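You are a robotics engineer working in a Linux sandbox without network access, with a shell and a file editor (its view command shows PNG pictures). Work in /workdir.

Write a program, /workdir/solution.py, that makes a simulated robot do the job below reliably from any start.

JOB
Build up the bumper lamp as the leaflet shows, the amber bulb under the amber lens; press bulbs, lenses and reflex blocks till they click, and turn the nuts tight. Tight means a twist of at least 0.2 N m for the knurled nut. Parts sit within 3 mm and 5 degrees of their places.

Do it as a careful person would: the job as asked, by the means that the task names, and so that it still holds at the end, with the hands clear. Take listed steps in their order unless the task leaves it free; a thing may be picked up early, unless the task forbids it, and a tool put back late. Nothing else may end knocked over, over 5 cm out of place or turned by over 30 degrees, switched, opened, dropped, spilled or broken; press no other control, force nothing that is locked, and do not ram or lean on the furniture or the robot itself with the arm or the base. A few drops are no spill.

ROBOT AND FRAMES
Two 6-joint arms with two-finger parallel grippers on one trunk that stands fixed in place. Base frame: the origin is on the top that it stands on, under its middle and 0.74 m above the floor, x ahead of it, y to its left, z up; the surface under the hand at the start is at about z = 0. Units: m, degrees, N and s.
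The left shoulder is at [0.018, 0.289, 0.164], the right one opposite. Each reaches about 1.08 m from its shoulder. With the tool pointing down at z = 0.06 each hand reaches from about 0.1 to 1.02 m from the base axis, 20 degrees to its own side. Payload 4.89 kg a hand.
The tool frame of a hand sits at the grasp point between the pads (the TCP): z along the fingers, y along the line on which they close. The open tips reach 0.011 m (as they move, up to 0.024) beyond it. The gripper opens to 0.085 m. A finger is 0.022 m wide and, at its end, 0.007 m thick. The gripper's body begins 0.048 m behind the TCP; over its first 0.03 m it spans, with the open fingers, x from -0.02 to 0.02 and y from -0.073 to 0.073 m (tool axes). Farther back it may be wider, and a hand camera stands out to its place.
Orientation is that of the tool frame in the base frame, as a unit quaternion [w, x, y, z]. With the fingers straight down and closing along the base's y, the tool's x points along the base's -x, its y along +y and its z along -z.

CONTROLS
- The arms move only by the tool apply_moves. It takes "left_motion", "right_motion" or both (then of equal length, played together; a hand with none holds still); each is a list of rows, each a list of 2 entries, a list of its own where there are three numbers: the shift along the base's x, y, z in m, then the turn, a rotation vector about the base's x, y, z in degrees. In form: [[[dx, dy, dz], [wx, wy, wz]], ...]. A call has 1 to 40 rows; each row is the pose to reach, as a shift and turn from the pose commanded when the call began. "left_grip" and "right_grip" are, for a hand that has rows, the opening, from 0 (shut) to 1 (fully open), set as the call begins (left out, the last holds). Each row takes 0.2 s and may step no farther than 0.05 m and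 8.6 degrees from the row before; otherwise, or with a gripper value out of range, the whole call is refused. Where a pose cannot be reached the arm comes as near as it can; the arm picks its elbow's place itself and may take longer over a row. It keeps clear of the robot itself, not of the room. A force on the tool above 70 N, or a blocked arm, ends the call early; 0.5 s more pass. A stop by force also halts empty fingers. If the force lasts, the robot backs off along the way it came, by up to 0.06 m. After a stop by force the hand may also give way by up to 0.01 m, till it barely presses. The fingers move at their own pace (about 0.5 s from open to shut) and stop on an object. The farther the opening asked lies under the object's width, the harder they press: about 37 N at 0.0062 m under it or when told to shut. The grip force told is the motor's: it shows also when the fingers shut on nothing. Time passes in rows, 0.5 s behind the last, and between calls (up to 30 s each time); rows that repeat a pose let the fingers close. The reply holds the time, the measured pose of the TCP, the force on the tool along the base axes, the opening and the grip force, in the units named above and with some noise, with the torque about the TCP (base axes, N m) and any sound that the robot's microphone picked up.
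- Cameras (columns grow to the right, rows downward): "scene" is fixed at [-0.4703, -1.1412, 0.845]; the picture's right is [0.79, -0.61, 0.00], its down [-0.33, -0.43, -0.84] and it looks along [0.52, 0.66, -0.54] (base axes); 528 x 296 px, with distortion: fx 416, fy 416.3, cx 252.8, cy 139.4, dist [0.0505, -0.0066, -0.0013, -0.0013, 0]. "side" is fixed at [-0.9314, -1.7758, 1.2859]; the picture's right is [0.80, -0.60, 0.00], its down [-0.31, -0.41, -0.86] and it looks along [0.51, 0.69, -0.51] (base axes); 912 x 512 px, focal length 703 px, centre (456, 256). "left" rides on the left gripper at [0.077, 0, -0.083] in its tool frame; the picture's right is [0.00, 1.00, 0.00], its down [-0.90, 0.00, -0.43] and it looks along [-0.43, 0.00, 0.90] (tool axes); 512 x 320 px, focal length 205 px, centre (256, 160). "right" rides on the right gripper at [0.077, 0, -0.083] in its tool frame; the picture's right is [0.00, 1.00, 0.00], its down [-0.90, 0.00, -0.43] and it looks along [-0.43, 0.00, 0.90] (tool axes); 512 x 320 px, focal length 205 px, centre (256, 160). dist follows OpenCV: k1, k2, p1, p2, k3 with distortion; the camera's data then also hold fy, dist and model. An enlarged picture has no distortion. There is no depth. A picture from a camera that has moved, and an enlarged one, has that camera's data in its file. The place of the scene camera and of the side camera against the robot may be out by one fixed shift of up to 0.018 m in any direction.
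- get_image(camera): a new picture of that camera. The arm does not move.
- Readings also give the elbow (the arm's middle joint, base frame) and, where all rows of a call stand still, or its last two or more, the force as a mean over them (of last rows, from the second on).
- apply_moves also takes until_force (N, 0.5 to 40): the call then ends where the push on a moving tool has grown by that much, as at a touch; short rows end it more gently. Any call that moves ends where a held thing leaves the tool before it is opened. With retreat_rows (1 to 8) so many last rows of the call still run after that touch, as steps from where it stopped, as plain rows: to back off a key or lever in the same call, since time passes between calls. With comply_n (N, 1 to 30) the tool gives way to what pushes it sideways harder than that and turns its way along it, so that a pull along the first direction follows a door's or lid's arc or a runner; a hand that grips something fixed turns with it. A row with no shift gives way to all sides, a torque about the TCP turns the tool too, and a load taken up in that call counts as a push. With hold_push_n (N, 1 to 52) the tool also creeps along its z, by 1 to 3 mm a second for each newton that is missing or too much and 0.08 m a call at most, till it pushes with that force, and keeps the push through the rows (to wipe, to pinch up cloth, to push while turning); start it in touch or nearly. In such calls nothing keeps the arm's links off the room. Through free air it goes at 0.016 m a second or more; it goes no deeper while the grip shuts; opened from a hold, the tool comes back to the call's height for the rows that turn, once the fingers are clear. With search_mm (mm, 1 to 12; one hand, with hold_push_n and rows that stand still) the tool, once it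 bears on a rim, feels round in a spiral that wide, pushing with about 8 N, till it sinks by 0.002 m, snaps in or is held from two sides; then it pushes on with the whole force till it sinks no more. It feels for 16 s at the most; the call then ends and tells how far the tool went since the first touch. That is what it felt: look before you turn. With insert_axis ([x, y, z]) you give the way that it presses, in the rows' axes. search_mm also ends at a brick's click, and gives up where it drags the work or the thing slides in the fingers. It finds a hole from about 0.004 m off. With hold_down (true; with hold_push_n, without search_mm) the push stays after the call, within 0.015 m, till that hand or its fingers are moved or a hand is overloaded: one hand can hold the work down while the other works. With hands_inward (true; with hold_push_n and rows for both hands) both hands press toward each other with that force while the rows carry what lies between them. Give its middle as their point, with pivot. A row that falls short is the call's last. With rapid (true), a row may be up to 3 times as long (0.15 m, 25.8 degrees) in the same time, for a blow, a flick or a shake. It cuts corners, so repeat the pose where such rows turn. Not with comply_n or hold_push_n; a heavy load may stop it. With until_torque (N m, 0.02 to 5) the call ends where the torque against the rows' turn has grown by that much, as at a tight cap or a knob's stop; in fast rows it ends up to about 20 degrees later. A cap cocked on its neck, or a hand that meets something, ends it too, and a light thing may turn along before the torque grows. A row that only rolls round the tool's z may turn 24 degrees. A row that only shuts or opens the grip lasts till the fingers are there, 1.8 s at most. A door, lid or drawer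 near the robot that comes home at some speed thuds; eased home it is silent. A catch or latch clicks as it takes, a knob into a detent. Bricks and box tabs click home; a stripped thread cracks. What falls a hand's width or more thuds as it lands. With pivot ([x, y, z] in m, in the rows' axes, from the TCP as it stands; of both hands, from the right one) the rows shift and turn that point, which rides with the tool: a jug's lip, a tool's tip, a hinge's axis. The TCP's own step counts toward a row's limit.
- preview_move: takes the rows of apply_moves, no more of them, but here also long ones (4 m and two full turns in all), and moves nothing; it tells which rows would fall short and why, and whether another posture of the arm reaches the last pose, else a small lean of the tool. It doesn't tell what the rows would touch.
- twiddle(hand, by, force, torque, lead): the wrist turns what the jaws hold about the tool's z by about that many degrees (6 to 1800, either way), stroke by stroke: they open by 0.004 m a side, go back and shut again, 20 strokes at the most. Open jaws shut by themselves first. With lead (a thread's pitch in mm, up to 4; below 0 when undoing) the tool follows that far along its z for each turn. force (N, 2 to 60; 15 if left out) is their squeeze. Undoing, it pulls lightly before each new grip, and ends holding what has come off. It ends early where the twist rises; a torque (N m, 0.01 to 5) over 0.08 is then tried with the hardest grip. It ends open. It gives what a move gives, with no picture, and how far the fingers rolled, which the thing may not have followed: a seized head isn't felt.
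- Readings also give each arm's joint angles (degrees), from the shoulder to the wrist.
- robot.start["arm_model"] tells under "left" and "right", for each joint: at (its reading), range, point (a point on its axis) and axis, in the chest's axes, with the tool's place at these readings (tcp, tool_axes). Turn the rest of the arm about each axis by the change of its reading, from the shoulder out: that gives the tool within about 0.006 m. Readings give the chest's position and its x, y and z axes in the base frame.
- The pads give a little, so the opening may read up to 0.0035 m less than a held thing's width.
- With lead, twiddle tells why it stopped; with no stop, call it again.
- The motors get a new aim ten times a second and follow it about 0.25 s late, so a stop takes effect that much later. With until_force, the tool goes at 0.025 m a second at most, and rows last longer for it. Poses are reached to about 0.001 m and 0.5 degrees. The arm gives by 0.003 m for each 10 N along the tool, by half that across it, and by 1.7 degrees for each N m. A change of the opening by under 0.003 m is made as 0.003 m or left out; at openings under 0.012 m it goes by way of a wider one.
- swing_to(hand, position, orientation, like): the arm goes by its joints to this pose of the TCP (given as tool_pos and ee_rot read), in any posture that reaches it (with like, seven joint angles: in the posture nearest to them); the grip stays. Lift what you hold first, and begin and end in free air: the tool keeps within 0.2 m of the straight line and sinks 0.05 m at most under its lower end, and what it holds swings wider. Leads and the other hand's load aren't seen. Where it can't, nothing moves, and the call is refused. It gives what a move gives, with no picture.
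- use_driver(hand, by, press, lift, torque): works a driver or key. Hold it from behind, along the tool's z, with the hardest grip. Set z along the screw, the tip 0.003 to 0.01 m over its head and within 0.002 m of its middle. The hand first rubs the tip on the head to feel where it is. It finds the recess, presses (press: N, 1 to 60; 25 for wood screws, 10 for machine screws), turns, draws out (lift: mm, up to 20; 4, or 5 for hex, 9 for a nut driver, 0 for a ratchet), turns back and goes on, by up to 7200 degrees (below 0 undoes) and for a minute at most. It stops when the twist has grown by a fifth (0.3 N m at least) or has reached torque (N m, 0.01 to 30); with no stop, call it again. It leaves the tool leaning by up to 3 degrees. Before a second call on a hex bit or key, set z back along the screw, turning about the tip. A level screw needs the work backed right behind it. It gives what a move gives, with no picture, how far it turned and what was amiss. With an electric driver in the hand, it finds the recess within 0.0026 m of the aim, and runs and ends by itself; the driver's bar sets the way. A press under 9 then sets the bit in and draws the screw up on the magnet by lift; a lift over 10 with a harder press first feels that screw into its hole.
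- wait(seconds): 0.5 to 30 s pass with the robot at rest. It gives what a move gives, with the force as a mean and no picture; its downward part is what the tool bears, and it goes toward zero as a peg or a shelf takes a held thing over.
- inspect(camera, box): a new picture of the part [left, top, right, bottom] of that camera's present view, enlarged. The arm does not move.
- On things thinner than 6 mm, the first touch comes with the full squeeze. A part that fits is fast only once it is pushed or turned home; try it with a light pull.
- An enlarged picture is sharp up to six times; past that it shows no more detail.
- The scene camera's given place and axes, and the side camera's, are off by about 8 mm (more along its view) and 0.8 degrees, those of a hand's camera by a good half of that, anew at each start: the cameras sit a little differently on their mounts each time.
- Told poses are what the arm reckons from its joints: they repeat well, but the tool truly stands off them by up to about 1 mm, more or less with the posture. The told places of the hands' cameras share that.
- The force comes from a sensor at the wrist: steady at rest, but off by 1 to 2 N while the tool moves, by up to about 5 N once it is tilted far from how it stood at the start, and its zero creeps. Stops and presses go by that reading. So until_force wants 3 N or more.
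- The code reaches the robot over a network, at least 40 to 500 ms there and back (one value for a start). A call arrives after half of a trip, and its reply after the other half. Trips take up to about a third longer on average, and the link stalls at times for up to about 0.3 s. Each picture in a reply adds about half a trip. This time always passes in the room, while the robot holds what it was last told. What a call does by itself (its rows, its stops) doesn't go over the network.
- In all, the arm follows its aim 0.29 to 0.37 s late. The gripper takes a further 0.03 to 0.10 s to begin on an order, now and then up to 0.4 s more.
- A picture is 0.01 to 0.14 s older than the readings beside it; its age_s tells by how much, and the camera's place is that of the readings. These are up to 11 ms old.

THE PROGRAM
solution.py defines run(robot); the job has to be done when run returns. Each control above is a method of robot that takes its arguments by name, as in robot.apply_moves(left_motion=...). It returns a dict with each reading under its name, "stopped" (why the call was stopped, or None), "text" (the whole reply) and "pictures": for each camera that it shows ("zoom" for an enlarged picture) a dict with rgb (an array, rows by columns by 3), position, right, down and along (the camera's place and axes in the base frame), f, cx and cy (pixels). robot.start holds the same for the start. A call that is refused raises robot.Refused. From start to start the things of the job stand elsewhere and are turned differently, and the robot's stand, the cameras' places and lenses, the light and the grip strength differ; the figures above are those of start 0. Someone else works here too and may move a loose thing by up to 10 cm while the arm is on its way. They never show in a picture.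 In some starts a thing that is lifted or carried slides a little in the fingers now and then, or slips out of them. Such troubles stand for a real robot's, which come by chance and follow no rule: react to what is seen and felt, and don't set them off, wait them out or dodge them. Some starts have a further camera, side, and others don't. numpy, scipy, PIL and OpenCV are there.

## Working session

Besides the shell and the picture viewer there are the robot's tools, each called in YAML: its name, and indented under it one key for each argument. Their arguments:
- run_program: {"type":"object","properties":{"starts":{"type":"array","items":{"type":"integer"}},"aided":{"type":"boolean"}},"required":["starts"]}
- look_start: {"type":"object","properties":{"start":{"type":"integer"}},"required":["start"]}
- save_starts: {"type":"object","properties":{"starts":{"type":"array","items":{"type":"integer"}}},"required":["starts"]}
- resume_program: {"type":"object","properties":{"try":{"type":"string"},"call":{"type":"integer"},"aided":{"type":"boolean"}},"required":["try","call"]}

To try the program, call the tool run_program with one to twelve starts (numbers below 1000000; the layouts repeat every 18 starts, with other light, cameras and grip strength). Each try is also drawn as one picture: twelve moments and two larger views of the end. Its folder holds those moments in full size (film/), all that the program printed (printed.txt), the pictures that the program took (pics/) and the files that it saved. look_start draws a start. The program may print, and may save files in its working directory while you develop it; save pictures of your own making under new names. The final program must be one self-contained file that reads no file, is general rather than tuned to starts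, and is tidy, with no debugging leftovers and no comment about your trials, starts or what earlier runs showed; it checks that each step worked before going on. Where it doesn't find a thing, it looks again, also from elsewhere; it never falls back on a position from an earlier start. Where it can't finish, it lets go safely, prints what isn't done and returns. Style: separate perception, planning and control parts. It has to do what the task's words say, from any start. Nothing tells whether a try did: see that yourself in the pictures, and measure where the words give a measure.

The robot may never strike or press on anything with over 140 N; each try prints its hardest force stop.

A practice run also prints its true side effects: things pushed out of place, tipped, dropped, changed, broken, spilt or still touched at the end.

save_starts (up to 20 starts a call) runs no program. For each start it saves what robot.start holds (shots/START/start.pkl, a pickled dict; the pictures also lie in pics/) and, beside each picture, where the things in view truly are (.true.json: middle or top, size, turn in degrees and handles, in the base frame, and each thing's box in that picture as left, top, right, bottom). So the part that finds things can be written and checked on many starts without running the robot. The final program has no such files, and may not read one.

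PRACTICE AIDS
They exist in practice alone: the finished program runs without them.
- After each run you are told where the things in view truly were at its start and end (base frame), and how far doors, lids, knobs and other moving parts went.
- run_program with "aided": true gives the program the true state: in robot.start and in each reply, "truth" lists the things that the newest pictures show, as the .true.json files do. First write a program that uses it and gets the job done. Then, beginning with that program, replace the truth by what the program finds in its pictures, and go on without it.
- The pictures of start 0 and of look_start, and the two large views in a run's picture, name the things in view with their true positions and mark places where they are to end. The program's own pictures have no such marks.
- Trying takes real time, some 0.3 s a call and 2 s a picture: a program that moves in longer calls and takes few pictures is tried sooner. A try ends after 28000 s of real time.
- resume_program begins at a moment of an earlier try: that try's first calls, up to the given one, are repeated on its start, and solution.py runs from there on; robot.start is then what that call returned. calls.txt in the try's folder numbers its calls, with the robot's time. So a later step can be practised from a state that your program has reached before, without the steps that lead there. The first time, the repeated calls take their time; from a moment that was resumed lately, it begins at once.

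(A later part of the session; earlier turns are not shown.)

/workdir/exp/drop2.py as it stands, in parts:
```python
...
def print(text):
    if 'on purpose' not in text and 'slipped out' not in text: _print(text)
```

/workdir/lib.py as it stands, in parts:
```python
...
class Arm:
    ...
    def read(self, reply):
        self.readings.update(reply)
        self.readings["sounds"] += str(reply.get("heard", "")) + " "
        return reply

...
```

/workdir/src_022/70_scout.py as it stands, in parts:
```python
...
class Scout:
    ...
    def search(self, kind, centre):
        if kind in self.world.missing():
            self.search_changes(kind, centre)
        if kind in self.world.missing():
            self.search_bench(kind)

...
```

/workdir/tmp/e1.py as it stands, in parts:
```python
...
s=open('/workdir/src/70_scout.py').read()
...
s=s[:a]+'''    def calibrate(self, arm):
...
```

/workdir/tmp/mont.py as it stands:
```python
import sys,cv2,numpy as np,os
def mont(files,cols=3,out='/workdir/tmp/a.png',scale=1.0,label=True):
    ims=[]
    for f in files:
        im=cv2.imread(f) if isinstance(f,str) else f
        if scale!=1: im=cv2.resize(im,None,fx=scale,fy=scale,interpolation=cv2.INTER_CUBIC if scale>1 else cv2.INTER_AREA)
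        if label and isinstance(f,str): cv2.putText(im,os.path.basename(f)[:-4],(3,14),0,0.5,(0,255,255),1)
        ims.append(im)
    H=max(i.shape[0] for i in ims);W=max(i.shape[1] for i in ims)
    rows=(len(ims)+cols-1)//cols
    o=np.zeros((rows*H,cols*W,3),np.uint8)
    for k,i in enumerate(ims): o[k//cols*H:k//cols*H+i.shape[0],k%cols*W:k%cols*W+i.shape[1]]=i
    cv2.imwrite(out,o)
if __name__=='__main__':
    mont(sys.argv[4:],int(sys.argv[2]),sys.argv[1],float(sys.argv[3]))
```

run_program:
  starts: [862,863,864,865,866,867,868,869,870,871,872,873]

```text
start 862: the program ran to its end; ended at 1398 s after 457 calls; force stops 0; side effects: none; picture: runs/068_start862/film.png
truly, at the start (base frame, m): chrome reflector middle [0.258, 0.351, 0.01], turned 95.0 degrees; chrome reflector middle [0.409, 0.391, 0.01], turned -137.0 degrees; chrome reflector middle [0.069, 0.253, 0.01], turned -90.0 degrees; lamp bezel middle [0.357, 0.015, 0.018], turned 75.0 degrees; amber bulb middle [0.138, 0.204, 0.01], turned -27.0 degrees; clear bulb middle [0.146, 0.058, 0.01], turned 107.0 degrees; clear bulb middle [0.326, 0.296, 0.012], turned -34.0 degrees; amber lamp lens middle [0.353, -0.453, 0.022], turned 2.0 degrees; red lamp lens middle [0.374, -0.286, 0.022], turned 172.0 degrees; white lamp lens middle [0.01, -0.168, 0.022], turned -30.0 degrees; red reflex block middle [0.097, -0.202, 0.013], turned 69.0 degrees; red reflex block middle [0.174, -0.221, 0.013], turned -60.0 degrees; knurled nut middle [0.14, -0.02, 0.008], turned 32.0 degrees; knurled nut middle [0.322, -0.2, 0.008], turned 33.0 degrees; leaflet middle [0.591, 0.011, 0.133], turned -82.0 degrees; spray can middle [0.665, 0.61, 0.1], turned -96.0 degrees
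truly, at the end (base frame, m): chrome reflector middle [0.25, 0.05, 0.034], turned -90.0 degrees; chrome reflector middle [0.25, 0.114, 0.034], turned 90.0 degrees; chrome reflector middle [0.25, -0.014, 0.034], turned 90.0 degrees; lamp bezel middle [0.249, 0.049, 0.036], turned 90.0 degrees; amber bulb middle [0.25, 0.114, 0.049], turned -90.0 degrees; clear bulb middle [0.25, -0.014, 0.049], turned -91.0 degrees; clear bulb middle [0.25, 0.05, 0.049], turned 90.0 degrees; amber lamp lens middle [0.25, 0.114, 0.051], turned -90.0 degrees; red lamp lens middle [0.25, 0.05, 0.051], turned -90.0 degrees; white lamp lens middle [0.25, -0.014, 0.051], turned 90.0 degrees; red reflex block middle [0.25, 0.159, 0.037], turned 89.0 degrees; red reflex block middle [0.25, -0.059, 0.037], turned 90.0 degrees; knurled nut middle [0.25, -0.1, 0.05], turned 88.0 degrees; knurled nut middle [0.25, 0.2, 0.049], turned -70.0 degrees
The lamp is built up.

start 863: the program ran to its end; ended at 1382 s after 477 calls; force stops 0; side effects: none; picture: runs/068_start863/film.png
truly, at the start (base frame, m): chrome reflector middle [0.215, 0.163, 0.01], turned -131.0 degrees; chrome reflector middle [0.386, 0.374, 0.01], turned 20.0 degrees; chrome reflector middle [0.056, 0.293, 0.01], turned 101.0 degrees; lamp bezel middle [0.399, -0.112, 0.018], turned -85.0 degrees; amber bulb middle [0.494, 0.125, 0.01], turned 117.0 degrees; clear bulb middle [0.31, 0.056, 0.01], turned 142.0 degrees; clear bulb middle [0.114, 0.186, 0.01], turned 0.0 degrees; amber lamp lens middle [0.398, -0.552, 0.022], turned 159.0 degrees; red lamp lens middle [0.263, -0.339, 0.022], turned 14.0 degrees; white lamp lens middle [0.056, -0.167, 0.022], turned 27.0 degrees; red reflex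 block middle [0.423, -0.358, 0.013], turned 45.0 degrees; red reflex block middle [0.227, -0.595, 0.013], turned 4.0 degrees; knurled nut middle [0.374, -0.416, 0.008], turned -16.0 degrees; knurled nut middle [0.268, -0.426, 0.008], turned 84.0 degrees; leaflet middle [0.611, -0.18, 0.133], turned -93.0 degrees; bezel rest middle [0.399, -0.112, 0.006], turned -85.0 degrees
truly, at the end (base frame, m): chrome reflector middle [0.25, -0.165, 0.034], turned -90.0 degrees; chrome reflector middle [0.25, -0.036, 0.034], turned 90.0 degrees; lamp bezel middle [0.25, -0.1, 0.036], turned -90.0 degrees; amber bulb middle [0.25, -0.036, 0.049], turned 90.0 degrees; clear bulb middle [0.25, -0.1, 0.049], turned 91.0 degrees; amber lamp lens middle [0.25, -0.036, 0.051], turned 90.0 degrees; red lamp lens middle [0.25, -0.1, 0.051], turned -90.0 degrees; white lamp lens middle [0.25, -0.164, 0.051], turned 90.0 degrees; red reflex block middle [0.25, -0.209, 0.037], turned 90.0 degrees; red reflex block middle [0.25, 0.009, 0.037], turned 90.0 degrees; knurled nut middle [0.25, 0.05, 0.049], turned 60.0 degrees; knurled nut middle [0.25, -0.25, 0.049], turned -106.0 degrees
The lamp is built up.

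start 864: the program ran to its end; ended at 1490 s after 532 calls; force stops 0; side effects: none; picture: runs/068_start864/film.png
truly, at the start (base frame, m): chrome reflector middle [0.157, 0.263, 0.01], turned -166.0 degrees; chrome reflector middle [0.08, 0.103, 0.01], turned -142.0 degrees; chrome reflector middle [0.413, 0.12, 0.01], turned 53.0 degrees; lamp bezel middle [0.402, -0.132, 0.015], turned 93.0 degrees; amber bulb middle [0.123, 0.023, 0.01], turned -84.0 degrees; clear bulb middle [0.092, -0.191, 0.01], turned 85.0 degrees; clear bulb middle [0.396, 0.294, 0.01], turned -18.0 degrees; amber lamp lens middle [0.261, -0.672, 0.022], turned 151.0 degrees; red lamp lens middle [0.451, -0.424, 0.022], turned 88.0 degrees; white lamp lens middle [0.089, -0.272, 0.022], turned -62.0 degrees; red reflex block middle [0.493, -0.612, 0.013], turned 158.0 degrees; red reflex block middle [0.062, -0.575, 0.013], turned -34.0 degrees; knurled nut middle [0.29, -0.399, 0.008], turned 87.0 degrees; knurled nut middle [0.262, -0.556, 0.008], turned 104.0 degrees; parts box middle [0.645, -0.67, 0.05], turned -86.0 degrees; leaflet middle [0.607, -0.153, 0.133], turned -87.0 degrees
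truly, at the end (base frame, m): chrome reflector middle [0.25, -0.087, 0.034], turned -90.0 degrees; chrome reflector middle [0.25, -0.214, 0.034], turned 90.0 degrees; chrome reflector middle [0.25, -0.15, 0.034], turned -90.0 degrees; lamp bezel middle [0.25, -0.149, 0.036], turned 90.0 degrees; amber bulb middle [0.25, -0.086, 0.049], turned 90.0 degrees; clear bulb middle [0.25, -0.214, 0.049], turned 90.0 degrees; clear bulb middle [0.25, -0.15, 0.049], turned 90.0 degrees; amber lamp lens middle [0.25, -0.086, 0.051], turned 90.0 degrees; red lamp lens middle [0.25, -0.15, 0.051], turned 90.0 degrees; white lamp lens middle [0.25, -0.214, 0.051], turned 90.0 degrees; red reflex block middle [0.25, -0.259, 0.037], turned -90.0 degrees; red reflex block middle [0.25, -0.041, 0.037], turned -90.0 degrees; knurled nut middle [0.25, -0.3, 0.05], turned -94.0 degrees; knurled nut middle [0.25, 0.0, 0.05], turned 11.0 degrees
While fitting the reflector: the reflector is not where it was.
While fitting the white lens: the white lens is not where it was.
The lamp is built up.

start 865: the program ran to its end; ended at 1661 s after 507 calls; force stops 0; side effects: none; picture: runs/068_start865/film.png
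truly, at the start (base frame, m): chrome reflector middle [0.133, 0.24, 0.01], turned 3.0 degrees; chrome reflector middle [0.437, 0.401, 0.01], turned 136.0 degrees; chrome reflector middle [0.179, 0.464, 0.01], turned 152.0 degrees; lamp bezel middle [0.415, -0.031, 0.012], turned 81.0 degrees; amber bulb middle [0.376, 0.315, 0.01], turned 174.0 degrees; clear bulb middle [0.251, 0.583, 0.01], turned -114.0 degrees; clear bulb middle [0.376, 0.493, 0.01], turned 22.0 degrees; amber lamp lens middle [0.281, -0.327, 0.022], turned 22.0 degrees; red lamp lens middle [0.088, 0.119, 0.022], turned -172.0 degrees; white lamp lens middle [0.396, -0.271, 0.022], turned 116.0 degrees; red reflex block middle [0.296, -0.107, 0.013], turned 64.0 degrees; red reflex block middle [0.183, -0.121, 0.013], turned 49.0 degrees; knurled nut middle [0.192, -0.059, 0.008], turned -108.0 degrees; knurled nut middle [0.092, -0.215, 0.008], turned 31.0 degrees; leaflet middle [0.592, 0.077, 0.133], turned -88.0 degrees; bulb stand middle [0.315, 0.47, 0.008], turned -90.0 degrees
truly, at the end (base frame, m): chrome reflector middle [0.25, 0.086, 0.034], turned 90.0 degrees; chrome reflector middle [0.25, 0.15, 0.034], turned 90.0 degrees; chrome reflector middle [0.249, 0.214, 0.034], turned 90.0 degrees; lamp bezel middle [0.25, 0.149, 0.036], turned 90.0 degrees; amber bulb middle [0.25, 0.214, 0.049], turned -90.0 degrees; clear bulb middle [0.25, 0.15, 0.049], turned -88.0 degrees; clear bulb middle [0.25, 0.086, 0.049], turned -90.0 degrees; amber lamp lens middle [0.25, 0.214, 0.051], turned -90.0 degrees; red lamp lens middle [0.25, 0.15, 0.051], turned -90.0 degrees; white lamp lens middle [0.25, 0.086, 0.051], turned -90.0 degrees; red reflex block middle [0.25, 0.041, 0.037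], turned 90.0 degrees; red reflex block middle [0.25, 0.259, 0.037], turned 90.0 degrees; knurled nut middle [0.25, 0.0, 0.05], turned 79.0 degrees; knurled nut middle [0.25, 0.3, 0.049], turned -133.0 degrees
While fitting the reflector: the right arm fell short by 0.013 m.
The lamp is built up.

start 866: the program ran to its end; ended at 1677 s after 541 calls; force stops 0; side effects: none; picture: runs/068_start866/film.png
truly, at the start (base frame, m): chrome reflector middle [0.216, 0.586, 0.01], turned 56.0 degrees; chrome reflector middle [0.1, 0.716, 0.01], turned -55.0 degrees; chrome reflector middle [0.4, 0.621, 0.01], turned 117.0 degrees; lamp bezel middle [0.399, 0.208, 0.018], turned -104.0 degrees; amber bulb middle [0.424, 0.416, 0.01], turned -15.0 degrees; clear bulb middle [0.143, 0.582, 0.01], turned -48.0 degrees; clear bulb middle [0.396, 0.728, 0.01], turned -17.0 degrees; amber lamp lens middle [0.202, -0.169, 0.022], turned -170.0 degrees; red lamp lens middle [0.412, -0.138, 0.022], turned -84.0 degrees; white lamp lens middle [0.142, 0.234, 0.022], turned -124.0 degrees; red reflex block middle [0.262, -0.08, 0.013], turned 123.0 degrees; red reflex block middle [0.097, 0.05, 0.013], turned 65.0 degrees; knurled nut middle [0.32, -0.051, 0.008], turned 78.0 degrees; knurled nut middle [0.256, -0.297, 0.008], turned -154.0 degrees; bulb stand middle [0.315, 0.57, 0.008], turned -90.0 degrees; bezel rest middle [0.399, 0.208, 0.006], turned -104.0 degrees
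truly, at the end (base frame, m): chrome reflector middle [0.251, 0.315, 0.034], turned 90.0 degrees; chrome reflector middle [0.25, 0.25, 0.034], turned -90.0 degrees; chrome reflector middle [0.251, 0.187, 0.034], turned 90.0 degrees; lamp bezel middle [0.25, 0.249, 0.036], turned 90.0 degrees; amber bulb middle [0.25, 0.314, 0.049], turned -89.0 degrees; clear bulb middle [0.25, 0.25, 0.049], turned -89.0 degrees; clear bulb middle [0.25, 0.186, 0.049], turned -90.0 degrees; amber lamp lens middle [0.25, 0.314, 0.051], turned 90.0 degrees; red lamp lens middle [0.25, 0.25, 0.051], turned 90.0 degrees; white lamp lens middle [0.25, 0.186, 0.051], turned -90.0 degrees; red reflex block middle [0.25, 0.141, 0.037], turned -90.0 degrees; red reflex block middle [0.25, 0.359, 0.037], turned 90.0 degrees; knurled nut middle [0.25, 0.1, 0.05], turned 76.0 degrees; knurled nut middle [0.25, 0.4, 0.049], turned -78.0 degrees
While fitting the reflector: the reflector was not gripped as planned.
The lamp is built up.

start 867: the program ran to its end; ended at 1393 s after 477 calls; force stops 0; side effects: none; picture: runs/068_start867/film.png
truly, at the start (base frame, m): chrome reflector middle [0.435, 0.647, 0.01], turned 13.0 degrees; chrome reflector middle [0.254, 0.727, 0.01], turned -81.0 degrees; chrome reflector middle [0.397, 0.502, 0.01], turned 20.0 degrees; lamp bezel middle [0.37, 0.25, 0.018], turned -90.0 degrees; amber bulb middle [0.319, 0.461, 0.01], turned 167.0 degrees; clear bulb middle [0.22, 0.528, 0.01], turned -76.0 degrees; clear bulb middle [0.332, 0.694, 0.01], turned -131.0 degrees; amber lamp lens middle [0.337, -0.154, 0.022], turned 156.0 degrees; red lamp lens middle [0.238, -0.048, 0.022], turned 72.0 degrees; white lamp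 lens middle [0.021, -0.193, 0.022], turned -81.0 degrees; red reflex block middle [0.265, -0.254, 0.013], turned 46.0 degrees; red reflex block middle [0.328, -0.03, 0.013], turned -86.0 degrees; knurled nut middle [0.44, 0.031, 0.008], turned -35.0 degrees; knurled nut middle [0.25, 0.027, 0.008], turned -6.0 degrees; leaflet middle [0.592, 0.18, 0.133], turned -96.0 degrees; bezel rest middle [0.37, 0.25, 0.006], turned -90.0 degrees
truly, at the end (base frame, m): chrome reflector middle [0.25, 0.25, 0.034], turned 90.0 degrees; chrome reflector middle [0.25, 0.315, 0.034], turned -90.0 degrees; chrome reflector middle [0.25, 0.186, 0.034], turned 90.0 degrees; lamp bezel middle [0.25, 0.249, 0.036], turned 90.0 degrees; amber bulb middle [0.25, 0.314, 0.049], turned -90.0 degrees; clear bulb middle [0.25, 0.25, 0.049], turned -89.0 degrees; clear bulb middle [0.25, 0.186, 0.049], turned -89.0 degrees; amber lamp lens middle [0.25, 0.314, 0.051], turned 90.0 degrees; red lamp lens middle [0.25, 0.25, 0.051], turned 90.0 degrees; white lamp lens middle [0.25, 0.186, 0.051], turned -90.0 degrees; red reflex block middle [0.25, 0.359, 0.037], turned 90.0 degrees; red reflex block middle [0.25, 0.141, 0.037], turned 90.0 degrees; knurled nut middle [0.25, 0.4, 0.049], turned -18.0 degrees; knurled nut middle [0.25, 0.1, 0.049], turned -48.0 degrees
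The lamp is built up.

start 868: the program ran to its end; ended at 1621 s after 562 calls; force stops 0; side effects: none; picture: runs/068_start868/film.png
truly, at the start (base frame, m): chrome reflector middle [0.335, 0.662, 0.01], turned -67.0 degrees; chrome reflector middle [0.237, 0.58, 0.01], turned -91.0 degrees; chrome reflector middle [0.19, 0.468, 0.01], turned -87.0 degrees; lamp bezel middle [0.362, 0.199, 0.017], turned 100.0 degrees; amber bulb middle [0.384, 0.525, 0.01], turned -68.0 degrees; clear bulb middle [0.103, 0.534, 0.01], turned -162.0 degrees; clear bulb middle [0.431, 0.427, 0.01], turned 50.0 degrees; amber lamp lens middle [0.296, -0.316, 0.022], turned 129.0 degrees; red lamp lens middle [0.297, -0.204, 0.022], turned 121.0 degrees; white lamp lens middle [0.056, -0.161, 0.022], turned 115.0 degrees; red reflex block middle [0.395, -0.334, 0.013], turned 75.0 degrees; red reflex block middle [0.117, -0.064, 0.013], turned 175.0 degrees; knurled nut middle [0.261, -0.081, 0.008], turned 61.0 degrees; knurled nut middle [0.556, -0.093, 0.008], turned -79.0 degrees; bulb stand middle [0.315, 0.47, 0.008], turned -90.0 degrees; leaflet middle [0.592, 0.225, 0.133], turned -89.0 degrees
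truly, at the end (base frame, m): chrome reflector middle [0.25, 0.086, 0.034], turned -90.0 degrees; chrome reflector middle [0.249, 0.15, 0.034], turned -90.0 degrees; chrome reflector middle [0.25, 0.214, 0.034], turned -90.0 degrees; lamp bezel middle [0.25, 0.149, 0.036], turned -90.0 degrees; amber bulb middle [0.25, 0.214, 0.049], turned -91.0 degrees; clear bulb middle [0.25, 0.086, 0.049], turned -90.0 degrees; clear bulb middle [0.25, 0.15, 0.049], turned -90.0 degrees; amber lamp lens middle [0.25, 0.214, 0.051], turned -90.0 degrees; red lamp lens middle [0.25, 0.15, 0.051], turned -90.0 degrees; white lamp lens middle [0.25, 0.086, 0.051], turned 90.0 degrees; red reflex block middle [0.25, 0.259, 0.037], turned 90.0 degrees; red reflex block middle [0.25, 0.041, 0.037], turned -90.0 degrees; knurled nut middle [0.25, 0.0, 0.05], turned 16.0 degrees; knurled nut middle [0.25, 0.3, 0.049], turned -1.0 degrees
While fitting the reflex block: the right hand lost what it held.
While fitting the reflex block: the reflex block slipped out of the fingers.
While fitting the reflex block: the reflex block is not where it was.
While fitting the nut: the right hand lost what it held.
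While fitting the nut: the nut slipped out of the fingers.
While fitting the nut: the left hand lost what it held.
While fitting the nut: the nut slipped out of the fingers.
The lamp is built up.

start 869: the program ran to its end; ended at 1318 s after 491 calls; force stops 0; side effects: none; picture: runs/068_start869/film.png
truly, at the start (base frame, m): chrome reflector middle [0.099, -0.044, 0.01], turned -68.0 degrees; chrome reflector middle [0.435, 0.284, 0.01], turned 27.0 degrees; chrome reflector middle [0.387, 0.148, 0.01], turned -85.0 degrees; lamp bezel middle [0.384, -0.127, 0.017], turned 103.0 degrees; amber bulb middle [0.408, 0.357, 0.01], turned -99.0 degrees; clear bulb middle [0.125, 0.222, 0.01], turned 129.0 degrees; clear bulb middle [0.231, 0.283, 0.01], turned 149.0 degrees; amber lamp lens middle [0.227, -0.411, 0.022], turned 38.0 degrees; red lamp lens middle [0.39, -0.458, 0.022], turned -174.0 degrees; white lamp lens middle [0.292, -0.599, 0.022], turned 81.0 degrees; red reflex block middle [0.2, -0.561, 0.013], turned -38.0 degrees; red reflex block middle [0.345, -0.332, 0.013], turned 98.0 degrees; knurled nut middle [0.127, -0.154, 0.008], turned 175.0 degrees; knurled nut middle [0.261, -0.516, 0.008], turned -171.0 degrees; leaflet middle [0.614, -0.022, 0.133], turned -89.0 degrees; bezel rest middle [0.364, -0.1, 0.006], turned -90.0 degrees
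truly, at the end (base frame, m): chrome reflector middle [0.25, -0.035, 0.034], turned -90.0 degrees; chrome reflector middle [0.25, -0.1, 0.034], turned -90.0 degrees; chrome reflector middle [0.251, -0.164, 0.034], turned 90.0 degrees; lamp bezel middle [0.25, -0.099, 0.036], turned -90.0 degrees; amber bulb middle [0.25, -0.036, 0.049], turned 90.0 degrees; clear bulb middle [0.25, -0.164, 0.049], turned 90.0 degrees; clear bulb middle [0.25, -0.1, 0.049], turned 90.0 degrees; amber lamp lens middle [0.25, -0.036, 0.051], turned 90.0 degrees; red lamp lens middle [0.25, -0.1, 0.051], turned 90.0 degrees; white lamp lens middle [0.25, -0.164, 0.051], turned 90.0 degrees; red reflex block middle [0.25, 0.009, 0.037], turned 90.0 degrees; red reflex block middle [0.25, -0.209, 0.037], turned 90.0 degrees; knurled nut middle [0.25, -0.25, 0.049], turned 43.0 degrees; knurled nut middle [0.25, 0.05, 0.049], turned 116.0 degrees
The lamp is built up.

start 870: the program ran to its end; ended at 1600 s after 562 calls; force stops 0; side effects: none; picture: runs/068_start870/film.png
truly, at the start (base frame, m): chrome reflector middle [0.154, 0.624, 0.01], turned 19.0 degrees; chrome reflector middle [0.152, 0.524, 0.01], turned 163.0 degrees; chrome reflector middle [0.274, 0.641, 0.01], turned -60.0 degrees; lamp bezel middle [0.373, 0.102, 0.018], turned -80.0 degrees; amber bulb middle [0.209, 0.367, 0.01], turned 80.0 degrees; clear bulb middle [0.37, 0.325, 0.01], turned -134.0 degrees; clear bulb middle [0.435, 0.314, 0.01], turned 127.0 degrees; amber lamp lens middle [0.318, -0.338, 0.022], turned 68.0 degrees; red lamp lens middle [0.051, -0.126, 0.022], turned -114.0 degrees; white lamp lens middle [0.371, -0.124, 0.022], turned 177.0 degrees;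 red reflex block middle [0.107, 0.011, 0.013], turned 103.0 degrees; red reflex block middle [0.145, -0.135, 0.013], turned 155.0 degrees; knurled nut middle [0.469, -0.226, 0.008], turned 81.0 degrees; knurled nut middle [0.283, -0.217, 0.008], turned 19.0 degrees; leaflet middle [0.591, 0.047, 0.133], turned -91.0 degrees; spray can middle [0.665, 0.71, 0.1], turned -96.0 degrees
truly, at the end (base frame, m): chrome reflector middle [0.25, 0.15, 0.034], turned 90.0 degrees; chrome reflector middle [0.25, 0.214, 0.034], turned 90.0 degrees; chrome reflector middle [0.25, 0.086, 0.034], turned -90.0 degrees; lamp bezel middle [0.25, 0.149, 0.036], turned -90.0 degrees; amber bulb middle [0.25, 0.214, 0.049], turned 88.0 degrees; clear bulb middle [0.25, 0.086, 0.049], turned -90.0 degrees; clear bulb middle [0.25, 0.15, 0.049], turned -91.0 degrees; amber lamp lens middle [0.25, 0.214, 0.051], turned -90.0 degrees; red lamp lens middle [0.25, 0.15, 0.051], turned -90.0 degrees; white lamp lens middle [0.25, 0.086, 0.051], turned 90.0 degrees; red reflex block middle [0.25, 0.259, 0.037], turned -90.0 degrees; red reflex block middle [0.25, 0.041, 0.037], turned 90.0 degrees; knurled nut middle [0.25, 0.3, 0.05], turned 161.0 degrees; knurled nut middle [0.25, 0.0, 0.05], turned -129.0 degrees
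While fitting the reflector: the reflector is not where it was.
The lamp is built up.

start 871: the program ran to its end; ended at 1511 s after 531 calls; force stops 0; side effects: none; picture: runs/068_start871/film.png
truly, at the start (base frame, m): chrome reflector middle [0.32, 0.318, 0.01], turned -122.0 degrees; chrome reflector middle [0.042, 0.234, 0.01], turned -33.0 degrees; chrome reflector middle [0.139, 0.239, 0.01], turned 89.0 degrees; lamp bezel middle [0.417, -0.09, 0.015], turned 92.0 degrees; amber bulb middle [0.328, 0.114, 0.01], turned 34.0 degrees; clear bulb middle [0.242, 0.208, 0.01], turned -111.0 degrees; clear bulb middle [0.383, 0.23, 0.012], turned 139.0 degrees; amber lamp lens middle [0.231, -0.498, 0.022], turned 9.0 degrees; red lamp lens middle [0.372, -0.313, 0.022], turned 97.0 degrees; white lamp lens middle [0.021, -0.267, 0.022], turned 8.0 degrees; red reflex block middle [0.263, -0.317, 0.013], turned -108.0 degrees; red reflex block middle [0.317, -0.585, 0.013], turned -170.0 degrees; knurled nut middle [0.444, -0.491, 0.008], turned -43.0 degrees; knurled nut middle [0.264, -0.39, 0.008], turned -52.0 degrees; leaflet middle [0.575, -0.047, 0.133], turned -93.0 degrees; parts box middle [0.645, -0.57, 0.05], turned -86.0 degrees
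truly, at the end (base frame, m): chrome reflector middle [0.251, 0.014, 0.034], turned 90.0 degrees; chrome reflector middle [0.25, -0.05, 0.034], turned -90.0 degrees; chrome reflector middle [0.25, -0.115, 0.034], turned -90.0 degrees; lamp bezel middle [0.25, -0.049, 0.036], turned -90.0 degrees; amber bulb middle [0.25, 0.014, 0.049], turned -91.0 degrees; clear bulb middle [0.25, -0.114, 0.049], turned -91.0 degrees; clear bulb middle [0.25, -0.05, 0.049], turned 90.0 degrees; amber lamp lens middle [0.25, 0.014, 0.051], turned 90.0 degrees; red lamp lens middle [0.25, -0.05, 0.051], turned 90.0 degrees; white lamp lens middle [0.25, -0.114, 0.051], turned -90.0 degrees; red reflex block middle [0.25, -0.159, 0.037], turned 90.0 degrees; red reflex block middle [0.25, 0.059, 0.037], turned 90.0 degrees; knurled nut middle [0.25, 0.1, 0.049], turned -111.0 degrees; knurled nut middle [0.25, -0.2, 0.05], turned 158.0 degrees
While fitting the reflector: the left hand lost what it held.
While fitting the reflector: the reflector slipped out of the fingers.
While fitting the nut: the right hand lost what it held.
While fitting the nut: the nut slipped out of the fingers.
The lamp is built up.

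start 872: the program ran to its end; ended at 1528 s after 534 calls; force stops 0; side effects: none; picture: runs/068_start872/film.png
truly, at the start (base frame, m): chrome reflector middle [0.081, 0.181, 0.01], turned -131.0 degrees; chrome reflector middle [0.436, 0.284, 0.01], turned -176.0 degrees; chrome reflector middle [0.326, 0.155, 0.01], turned 70.0 degrees; lamp bezel middle [0.31, -0.072, 0.018], turned -91.0 degrees; amber bulb middle [0.108, 0.292, 0.01], turned 91.0 degrees; clear bulb middle [0.094, -0.02, 0.01], turned -2.0 degrees; clear bulb middle [0.163, 0.344, 0.01], turned -140.0 degrees; amber lamp lens middle [0.285, -0.406, 0.022], turned -69.0 degrees; red lamp lens middle [0.243, -0.546, 0.022], turned 13.0 degrees; white lamp lens middle [0.323, -0.296, 0.022], turned 167.0 degrees; red reflex block middle [0.154, -0.358, 0.013], turned -89.0 degrees; red reflex block middle [0.186, -0.42, 0.013], turned 114.0 degrees; knurled nut middle [0.021, -0.273, 0.008], turned 71.0 degrees; knurled nut middle [0.11, -0.57, 0.008], turned -156.0 degrees; leaflet middle [0.486, -0.053, 0.133], turned -88.0 degrees; parts box middle [0.595, -0.62, 0.05], turned -86.0 degrees
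truly, at the end (base frame, m): chrome reflector middle [0.2, -0.1, 0.034], turned -90.0 degrees; chrome reflector middle [0.2, -0.036, 0.034], turned -90.0 degrees; chrome reflector middle [0.201, -0.164, 0.034], turned -90.0 degrees; lamp bezel middle [0.2, -0.099, 0.036], turned -90.0 degrees; amber bulb middle [0.2, -0.036, 0.049], turned -90.0 degrees; clear bulb middle [0.2, -0.1, 0.049], turned -90.0 degrees; clear bulb middle [0.2, -0.164, 0.049], turned 89.0 degrees; amber lamp lens middle [0.2, -0.036, 0.051], turned 90.0 degrees; red lamp lens middle [0.2, -0.1, 0.051], turned 90.0 degrees; white lamp lens middle [0.2, -0.164, 0.051], turned 90.0 degrees; red reflex block middle [0.2, 0.009, 0.037], turned -90.0 degrees; red reflex block middle [0.2, -0.209, 0.037], turned -90.0 degrees; knurled nut middle [0.2, -0.25, 0.05], turned 13.0 degrees; knurled nut middle [0.2, 0.05, 0.049], turned 128.0 degrees
While fitting the reflex block: the reflex block is not where it was.
The lamp is built up.

start 873: the program ran to its end; ended at 1512 s after 663 calls; force stops 0; side effects: none; picture: runs/068_start873/film.png
truly, at the start (base frame, m): chrome reflector middle [0.162, 0.023, 0.01], turned 171.0 degrees; chrome reflector middle [0.074, -0.124, 0.01], turned 104.0 degrees; chrome reflector middle [0.455, 0.182, 0.01], turned 127.0 degrees; lamp bezel middle [0.354, -0.248, 0.018], turned -89.0 degrees; amber bulb middle [0.252, 0.003, 0.01], turned -32.0 degrees; clear bulb middle [0.384, 0.234, 0.01], turned -162.0 degrees; clear bulb middle [0.437, -0.156, 0.01], turned -32.0 degrees; amber lamp lens middle [0.075, -0.629, 0.022], turned 104.0 degrees; red lamp lens middle [0.502, -0.701, 0.022], turned -31.0 degrees; white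 lamp lens middle [0.277, -0.534, 0.022], turned -30.0 degrees; red reflex block middle [0.159, -0.573, 0.013], turned -81.0 degrees; red reflex block middle [0.474, -0.496, 0.013], turned 172.0 degrees; knurled nut middle [0.486, -0.563, 0.008], turned -132.0 degrees; knurled nut middle [0.284, -0.614, 0.008], turned -168.0 degrees; leaflet middle [0.593, -0.244, 0.133], turned -92.0 degrees; spray can middle [0.665, 0.31, 0.1], turned -96.0 degrees
truly, at the end (base frame, m): chrome reflector middle [0.25, -0.25, 0.034], turned 90.0 degrees; chrome reflector middle [0.249, -0.315, 0.034], turned 90.0 degrees; chrome reflector middle [0.25, -0.187, 0.034], turned -90.0 degrees; lamp bezel middle [0.25, -0.251, 0.036], turned 90.0 degrees; amber bulb middle [0.25, -0.186, 0.049], turned 90.0 degrees; clear bulb middle [0.25, -0.25, 0.049], turned 89.0 degrees; amber lamp lens middle [0.25, -0.186, 0.051], turned 90.0 degrees; red lamp lens middle [0.25, -0.25, 0.051], turned -90.0 degrees; white lamp lens middle [0.25, -0.314, 0.051], turned -90.0 degrees; red reflex block middle [0.25, -0.141, 0.037], turned -89.0 degrees; red reflex block middle [0.25, -0.359, 0.037], turned 91.0 degrees; knurled nut middle [0.49, -0.519, 0.012], turned -90.0 degrees; knurled nut middle [0.25, -0.4, 0.05], turned 13.0 degrees
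While fitting the nut: the right hand lost what it held.
While fitting the nut: the nut slipped out of the fingers.
While fitting the nut: the nut was not gripped as planned.
While fitting the nut: the right hand lost what it held.
While fitting the nut: the nut slipped out of the fingers.
While fitting the nut: the right hand lost what it held.
While fitting the nut: the nut slipped out of the fingers.
While fitting the nut: the right hand lost what it held.
While fitting the nut: the nut slipped out of the fingers.
While fitting the nut: the nut was not gripped as planned.
While fitting the nut: the nut was not gripped as planned.
While fitting the nut: the right hand lost what it held.
Stopped: the nut could not be fitted. Not fitted: nut.
While clearing the hands: the nut slipped out of the fingers.
```

```bash
cd /workdir && P=runs/068_start873/pics; grep twiddle runs/068_start873/calls.txt | tail -2; ls $P/*.png | tail -48 | xargs -n1 basename | tr '\n' ' '; python3 tmp/mont.py tmp/a.png 6 0.45 $(ls $P/*.png | tail -42)
```

```text
473 1110.2 s twiddle
475 1146.4 s twiddle
597_zoom.png 599_right.png 601_right.png 603_right.png 604_zoom.png 606_zoom.png 608_zoom.png 611_zoom.png 619_zoom.png 621_right.png 622_zoom.png 624_right.png 626_right.png 628_right.png 629_zoom.png 631_zoom.png 633_zoom.png 636_zoom.png 644_zoom.png 646_right.png 647_zoom.png 649_right.png 651_right.png 654_right.png 655_zoom.png 657_zoom.png 659_zoom.png 661_zoom.png 668_zoom.png 670_right.png 671_zoom.png 673_right.png 675_right.png 677_right.png 679_zoom.png 681_zoom.png 684_zoom.png 686_zoom.png 694_zoom.png 696_right.png 697_zoom.png 699_right.png 701_right.png 703_right.png 705_zoom.png 707_zoom.png 710_zoom.png 712_zoom.png 
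```

View /workdir/tmp/a.png

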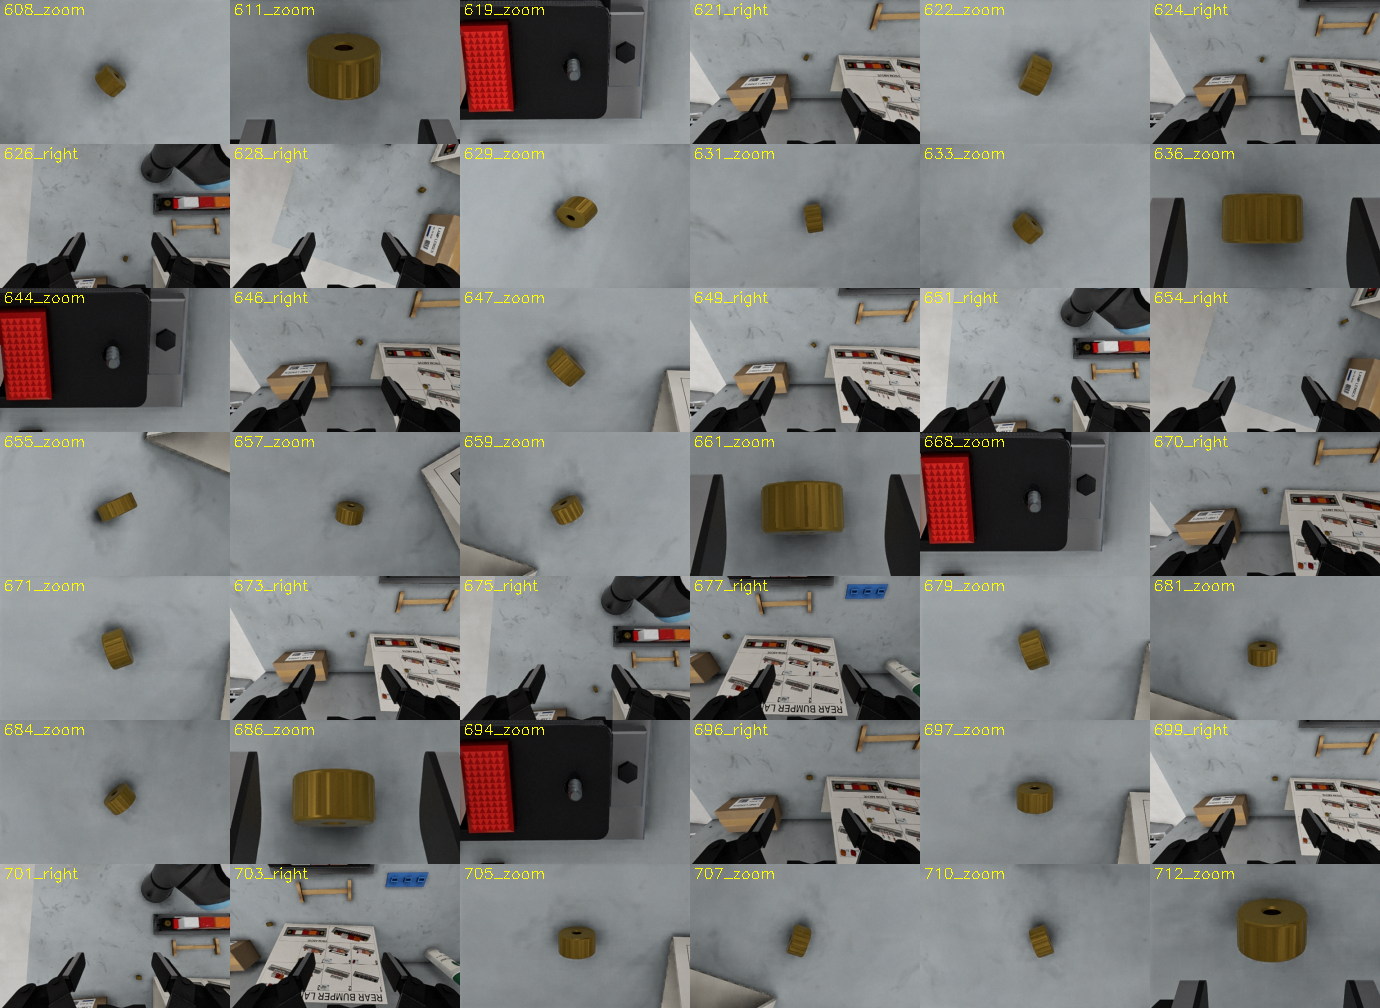

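```bash
cd /workdir && cat > tmp/nutg.py <<'EOF'
import glob,re,collections,numpy as np
from scipy.spatial.transform import Rotation as R
C=collections.defaultdict(collections.Counter)
def vec(s): return np.array([float(x) for x in s.split()])
for f in sorted(glob.glob('/workdir/runs/*/log.txt')):
    if int(f.split('/')[3][:3])<30: continue
    L=open(f).read().split('\n'); rim=False
    for i,l in enumerate(L):
        if '===== nut' in l or 'set down' in l: rim=False
        m=re.search(r'ADD nut \[.*?\] \[(.*?)\]',l)
        if m: rim=abs(vec(m.group(1))[2])<0.9
        m=re.search(r'leg nut \(\w+ (\w+) \S+ (\S+) \[(.*?)\]',l)
        if m and i+3<len(L) and ' shut ' in L[i+3]:
            v=vec(m.group(3)); z=R.from_rotvec(v[3:],degrees=True).as_matrix()[:,2]
            sl=round(np.degrees(np.arccos(np.clip(-z[2],-1,1)))/5)*5
            out='ok'
            for k in L[i+4:i+12]:
                if 'DROP' in k: out='ok(drop)'; break
                if 'not gripped' in k: out='notgrip'; break
                if 'lost what' in k or 'slipped' in k: out='lost'; break
                if 'set down' in k or 'twiddle' in k: break
            C[(rim,sl,m.group(2))][out]+=1
for k in sorted(C): print(k,dict(C[k]))
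EOF
python3 tmp/nutg.py; P=runs/068_start873/pics; ls $P/*.png | xargs -n1 basename | awk -F_ '$1>515 && $1<600' | tr '\n' ' ';  python3 tmp/mont.py tmp/a.png 6 0.45 $(ls $P/*zoom.png | awk -F'/' '{split($NF,a,"_"); if (a[1]>525 && a[1]<612) print}')
```

```text
(np.False_, 0, '0.003') {'ok': 1}
(False, 0, '0.006') {'ok': 189, 'lost': 6, 'ok(drop)': 53, 'notgrip': 1}
(False, 20, '0.006') {'ok': 28, 'ok(drop)': 2, 'lost': 2}
(False, 30, '0.006') {'ok': 1}
(False, 40, '0.006') {'notgrip': 1, 'ok(drop)': 2, 'ok': 1}
(np.False_, 45, '0.003') {'notgrip': 1}
(False, 90, '0.006') {'ok(drop)': 1, 'ok': 1}
(np.True_, 0, '0.006') {'ok': 4, 'ok(drop)': 1}
(np.True_, 20, '0.006') {'ok': 2}
(np.True_, 30, '0.006') {'ok': 1}
(np.True_, 40, '0.006') {'ok': 3, 'notgrip': 3}
(np.True_, 45, '0.006') {'ok': 1, 'notgrip': 1}
(np.True_, 50, '0.003') {'ok': 1}
(np.True_, 50, '0.006') {'notgrip': 2}
(np.True_, 60, '0.006') {'lost': 1}
(np.True_, 90, '0.003') {'notgrip': 1}
(np.True_, 90, '0.006') {'lost': 1}
516_zoom.png 534_zoom.png 544_zoom.png 546_right.png 547_zoom.png 549_right.png 551_right.png 553_right.png 554_zoom.png 556_zoom.png 559_zoom.png 562_zoom.png 569_zoom.png 572_right.png 573_zoom.png 575_right.png 577_right.png 579_right.png 580_zoom.png 582_zoom.png 584_zoom.png 586_zoom.png 594_zoom.png 596_right.png 597_zoom.png 599_right.png 
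```

View /workdir/tmp/a.png

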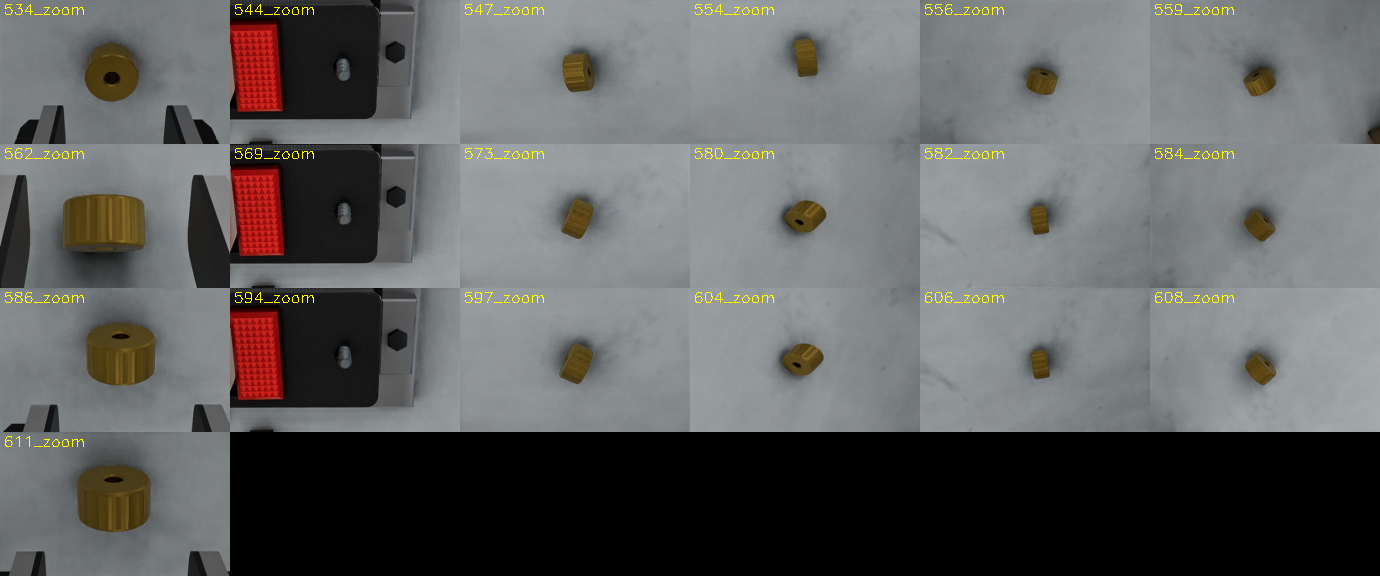

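```bash
cd /workdir && sed -n 165,228p src/30_find.py; sed -n 250,340p src/30_find.py
```

```text
    """Which way is up across a round part's axis, in the part's frame."""
    across = at[2, :3] * [1, 1, 0]
    return unit(across) if np.linalg.norm(across) > 0.2 else X


def laid_flat(kind, at):
    """A pose with its lean taken out, as if the part lay alone on the bench at the origin."""
    up = at[2, :3]
    if kind in BULBS or (kind is NUT and abs(up[2]) < 0.7):
        side, height = upper_side(at), kind.half[0]
    else:
        side = np.eye(3)[np.argmax(np.abs(up))] * np.sign(up)
        height = np.abs(side) @ kind.half
    level = Rotation.align_vectors([Z], [at[:3, :3] @ side])[0].as_matrix()
    return pose(level @ at[:3, :3], height * Z)


def lies_flat(thing):
    rest = laid_flat(thing.kind, thing.pose)
    lean = gap_between(thing.pose, rest)[1]
    return lean < (8 if thing.kind in BULBS else 5) and abs(thing.at[2] - rest[2, 3]) < 0.003


def clearances(thing, others):
    """How far a thing is above the bench, and how far from the nearest other thing."""
    skin = thing.skin()
    return skin[:, 2].min(), min([box_distance(skin, box).min() for o in others for box in o.boxes()], default=1)


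def rolled_right(at, pictures, others):
    """A bulb's pose, rolled about its axis till its wedge base fits best, or as a socket holds it upright."""
    if at[2, 2] > 0.97:
        slot = next(thing.pose[:3, 0] for thing in others if thing.kind is HOUSING) @ at[:3, :3]
        return at @ turn(Z, (np.degrees(np.arctan2(slot[1], slot[0])) + 90) % 180 - 90)
    freedom = [0.0003, 0.0003, 0.0003, 0.5, 0.5, 8]
    return best_fit([fit_edges(WEDGE, at @ turn(Z, roll), pictures, freedom, 1.5 * MM, others, at[:3, :3])
                     for roll in range(0, 180, 15)]).pose


def flat_fit(kind, start, pictures, others):
    """Fits a part that lies flat on the bench. A bulb may have tipped a little, which takes two pictures to tell."""
    def fitted(at, reach=3 * MM):
        rest = laid_flat(kind, at)
        place = pictures[-1].on_level(pictures[-1].project(at[:3, 3]), rest[2, 3]) * [1, 1, 0]
        frame = np.c_[unit(np.cross(rest[:3, 2], Z)), rest[:3, 2], Z] if kind in BULBS else np.eye(3)
        turns = [5 if len(pictures) > 1 else 0.3, 8, 8] if kind in BULBS else [0.3, 0.3, 8]
        freedom = [0.004, 0.004, 0.0005] + turns
        return fit_edges(kind.shape, shift(place) @ rest, pictures, freedom, reach, others, frame)

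    fit = fitted(start)
    if kind is REFLECTOR:
        flipped = fitted(fit.pose @ turn(X, 180))
        if abs(fit.pose[2, 2]) < 0.7:
            return flipped if flipped.merit > fit.merit + 0.02 else fit
        down, up = sorted([fit, flipped], key=lambda fit: fit.pose[2, 2])
        up = best_fit([up] + [fitted(up.pose @ shift(step), 0.8 * MM) for step in ring(RIM_WIDTH, 0, 4)])
        return down if down.score > up.score + 0.12 else up  # the few edges of its back also fit its front
    return fitted(rolled_right(fit.pose, pictures, others)) if kind in BULBS else fit


def shape_at(kind, place):
    return NUT_ON_LAMP if kind is NUT and place[2] > RIM * MM else kind.shape


@dataclass
class Find:
    """A part that was seen, and how much of its outline was in view."""
    thing: Thing
    seen: float

    @property
    def likeness(self):
        return self.thing.likeness


def judged(kind, fit, pictures, masks, known):
    thing = Thing(kind, fit.pose)
    share = np.mean([colour_share(thing, picture, mask, known) for picture, mask in zip(pictures, masks)])
    thing.likeness = fit.merit * min(1, share / 0.4)
    return Find(thing, fit.seen)


def likeliest(finds):
    return max(filter(None, finds), key=lambda find: find.likeness, default=None)


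def recognise(picture, spot, kinds, known, bench):
    """The part that an enlarged picture most likely shows on the bench near a spot, or None."""
    free = picture.open_pixels() & ~picture.covered(known)
    colours = picture.colours(free & picture.open_pixels(bench))
    scale, finds = picture.scale(spot), []
    near = np.linalg.norm(picture.pixels() - picture.project(spot), axis=-1) < 0.045 * scale
    levels = (1, 2) if angle_between(picture.eye - spot, Z) > 35 else (1,)  # only its top may show the colour
    for kind in kinds:
        mask = colours[kind.colour] & free
        least = np.prod(np.sort(kind.half)[:2]) * scale ** 2
        if np.sum(mask & near) < least:
            continue
        dense = cv2.GaussianBlur(cv2.resize(mask.astype(np.float32), None, fx=0.25, fy=0.25), (0, 0),
                                 0.25 * np.mean(kind.half) * scale) * near[::4, ::4]
        pixel = 4 * np.array(np.unravel_index(np.argmax(dense), dense.shape)[::-1]) + 1.5
        poses = [shift(picture.on_level(pixel, level * rest[2, 3]) * [1, 1, 0]) @ turn(Z, yaw) @ rest
                 for level in levels for rest in kind.rests for yaw in kind.yaws]
        best = (2 if kind in BULBS else 4) * len(levels) ** 2
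        starts = scan_edges(kind.shape, poses, level_grid(0.014, 0.002), [picture], [free], best, 70)
        fit = best_fit([settled_fit(kind, at, [picture], known) for at in starts])
        finds.append(judged(kind, fit, [picture], [mask], known))
    return likeliest(finds)


def cross_checked(guesses, pictures, known, bench):
    """Of the finds from single pictures, the one that holds best in all the pictures together."""
    colours = [picture.colours(picture.open_pixels(bench) & ~picture.covered(known)) for picture in pictures]
    return likeliest(judged(thing.kind, settled_fit(thing.kind, thing.pose, pictures, known), pictures,
                            [masks[thing.kind.colour] for masks in colours], known)
                     for thing in (guess.thing for guess in guesses))


def attitudes(kind, step=15):
    """Rotations that cover the ways in which a part can be turned, but for those that look alike."""
    rolls = [0] if kind is NUT else range(0, 180, 45 if kind in BULBS else step)
    for tilt in range(0, 181 if kind in BULBS or kind is REFLECTOR else 91, step):
        for heading in np.linspace(0, 360, max(1, round(360 / step * np.sin(np.radians(tilt)))), endpoint=False):
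            yield from (turn(Z, heading) @ turn(Y, tilt) @ turn(Z, roll) for roll in rolls)


def recognise_fallen(pictures, spot, kind, known, bench):
    """Finds a part that may lie in any way near a spot, in pictures from several sides. None if none fits."""
    masks = [picture.open_pixels() for picture in pictures]
    shape, alike = shape_at(kind, spot), [thing for thing in known if thing.kind is kind]
    poses = [shift(spot) @ attitude for attitude in attitudes(kind)]
    starts = scan_edges(shape, poses, ball_grid(0.024, 0.004), pictures, masks, 40, 40)
    fits = [fit_edges(shape, at, pictures, [0.005] * 3 + [12] * 3, 5 * MM, known) for at in starts]
    fits = sorted(fits, key=lambda fit: -fit.merit)[:6]
    flips = [np.eye(4)] if kind is NUT else [np.eye(4), turn(Y, 180)]
    if kind in BULBS:
        flips = [shift(0.007 * Z) @ flip @ shift(-0.007 * Z) @ turn(Z, roll) for flip in flips for roll in (0, 60, 120)]
    fits = [fit_edges(shape, fit.pose @ flip, pictures, [0.003] * 3 + [10] * 3, 2.5 * MM, known)
            for fit in fits for flip in flips]
    colour = "pale" if kind.colour == "white" else kind.colour
    shades = [picture.colours(picture.open_pixels(bench) & ~picture.covered(known))[colour] | (kind is REFLECTOR)
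              for picture in pictures]
    finds = []
    for fit in fits:
        thing = Thing(kind, fit.pose)
        above, beside = clearances(thing, known)
        if above > -0.002 and min(above, beside) < 0.003 and all(np.linalg.norm(thing.at - o.at) > 0.01 for o in alike):
            if lies_flat(thing) or beside > 0.012:
                flat = flat_fit(kind, fit.pose, pictures, known)
                balanced = not lies_flat(thing) and fit.merit > max(0.6, flat.merit + 0.15)  # as on a bevelled edge
                fit = fit if balanced else flat
            finds.append(judged(kind, fit, pictures, shades, known))
    return likeliest(finds)
```

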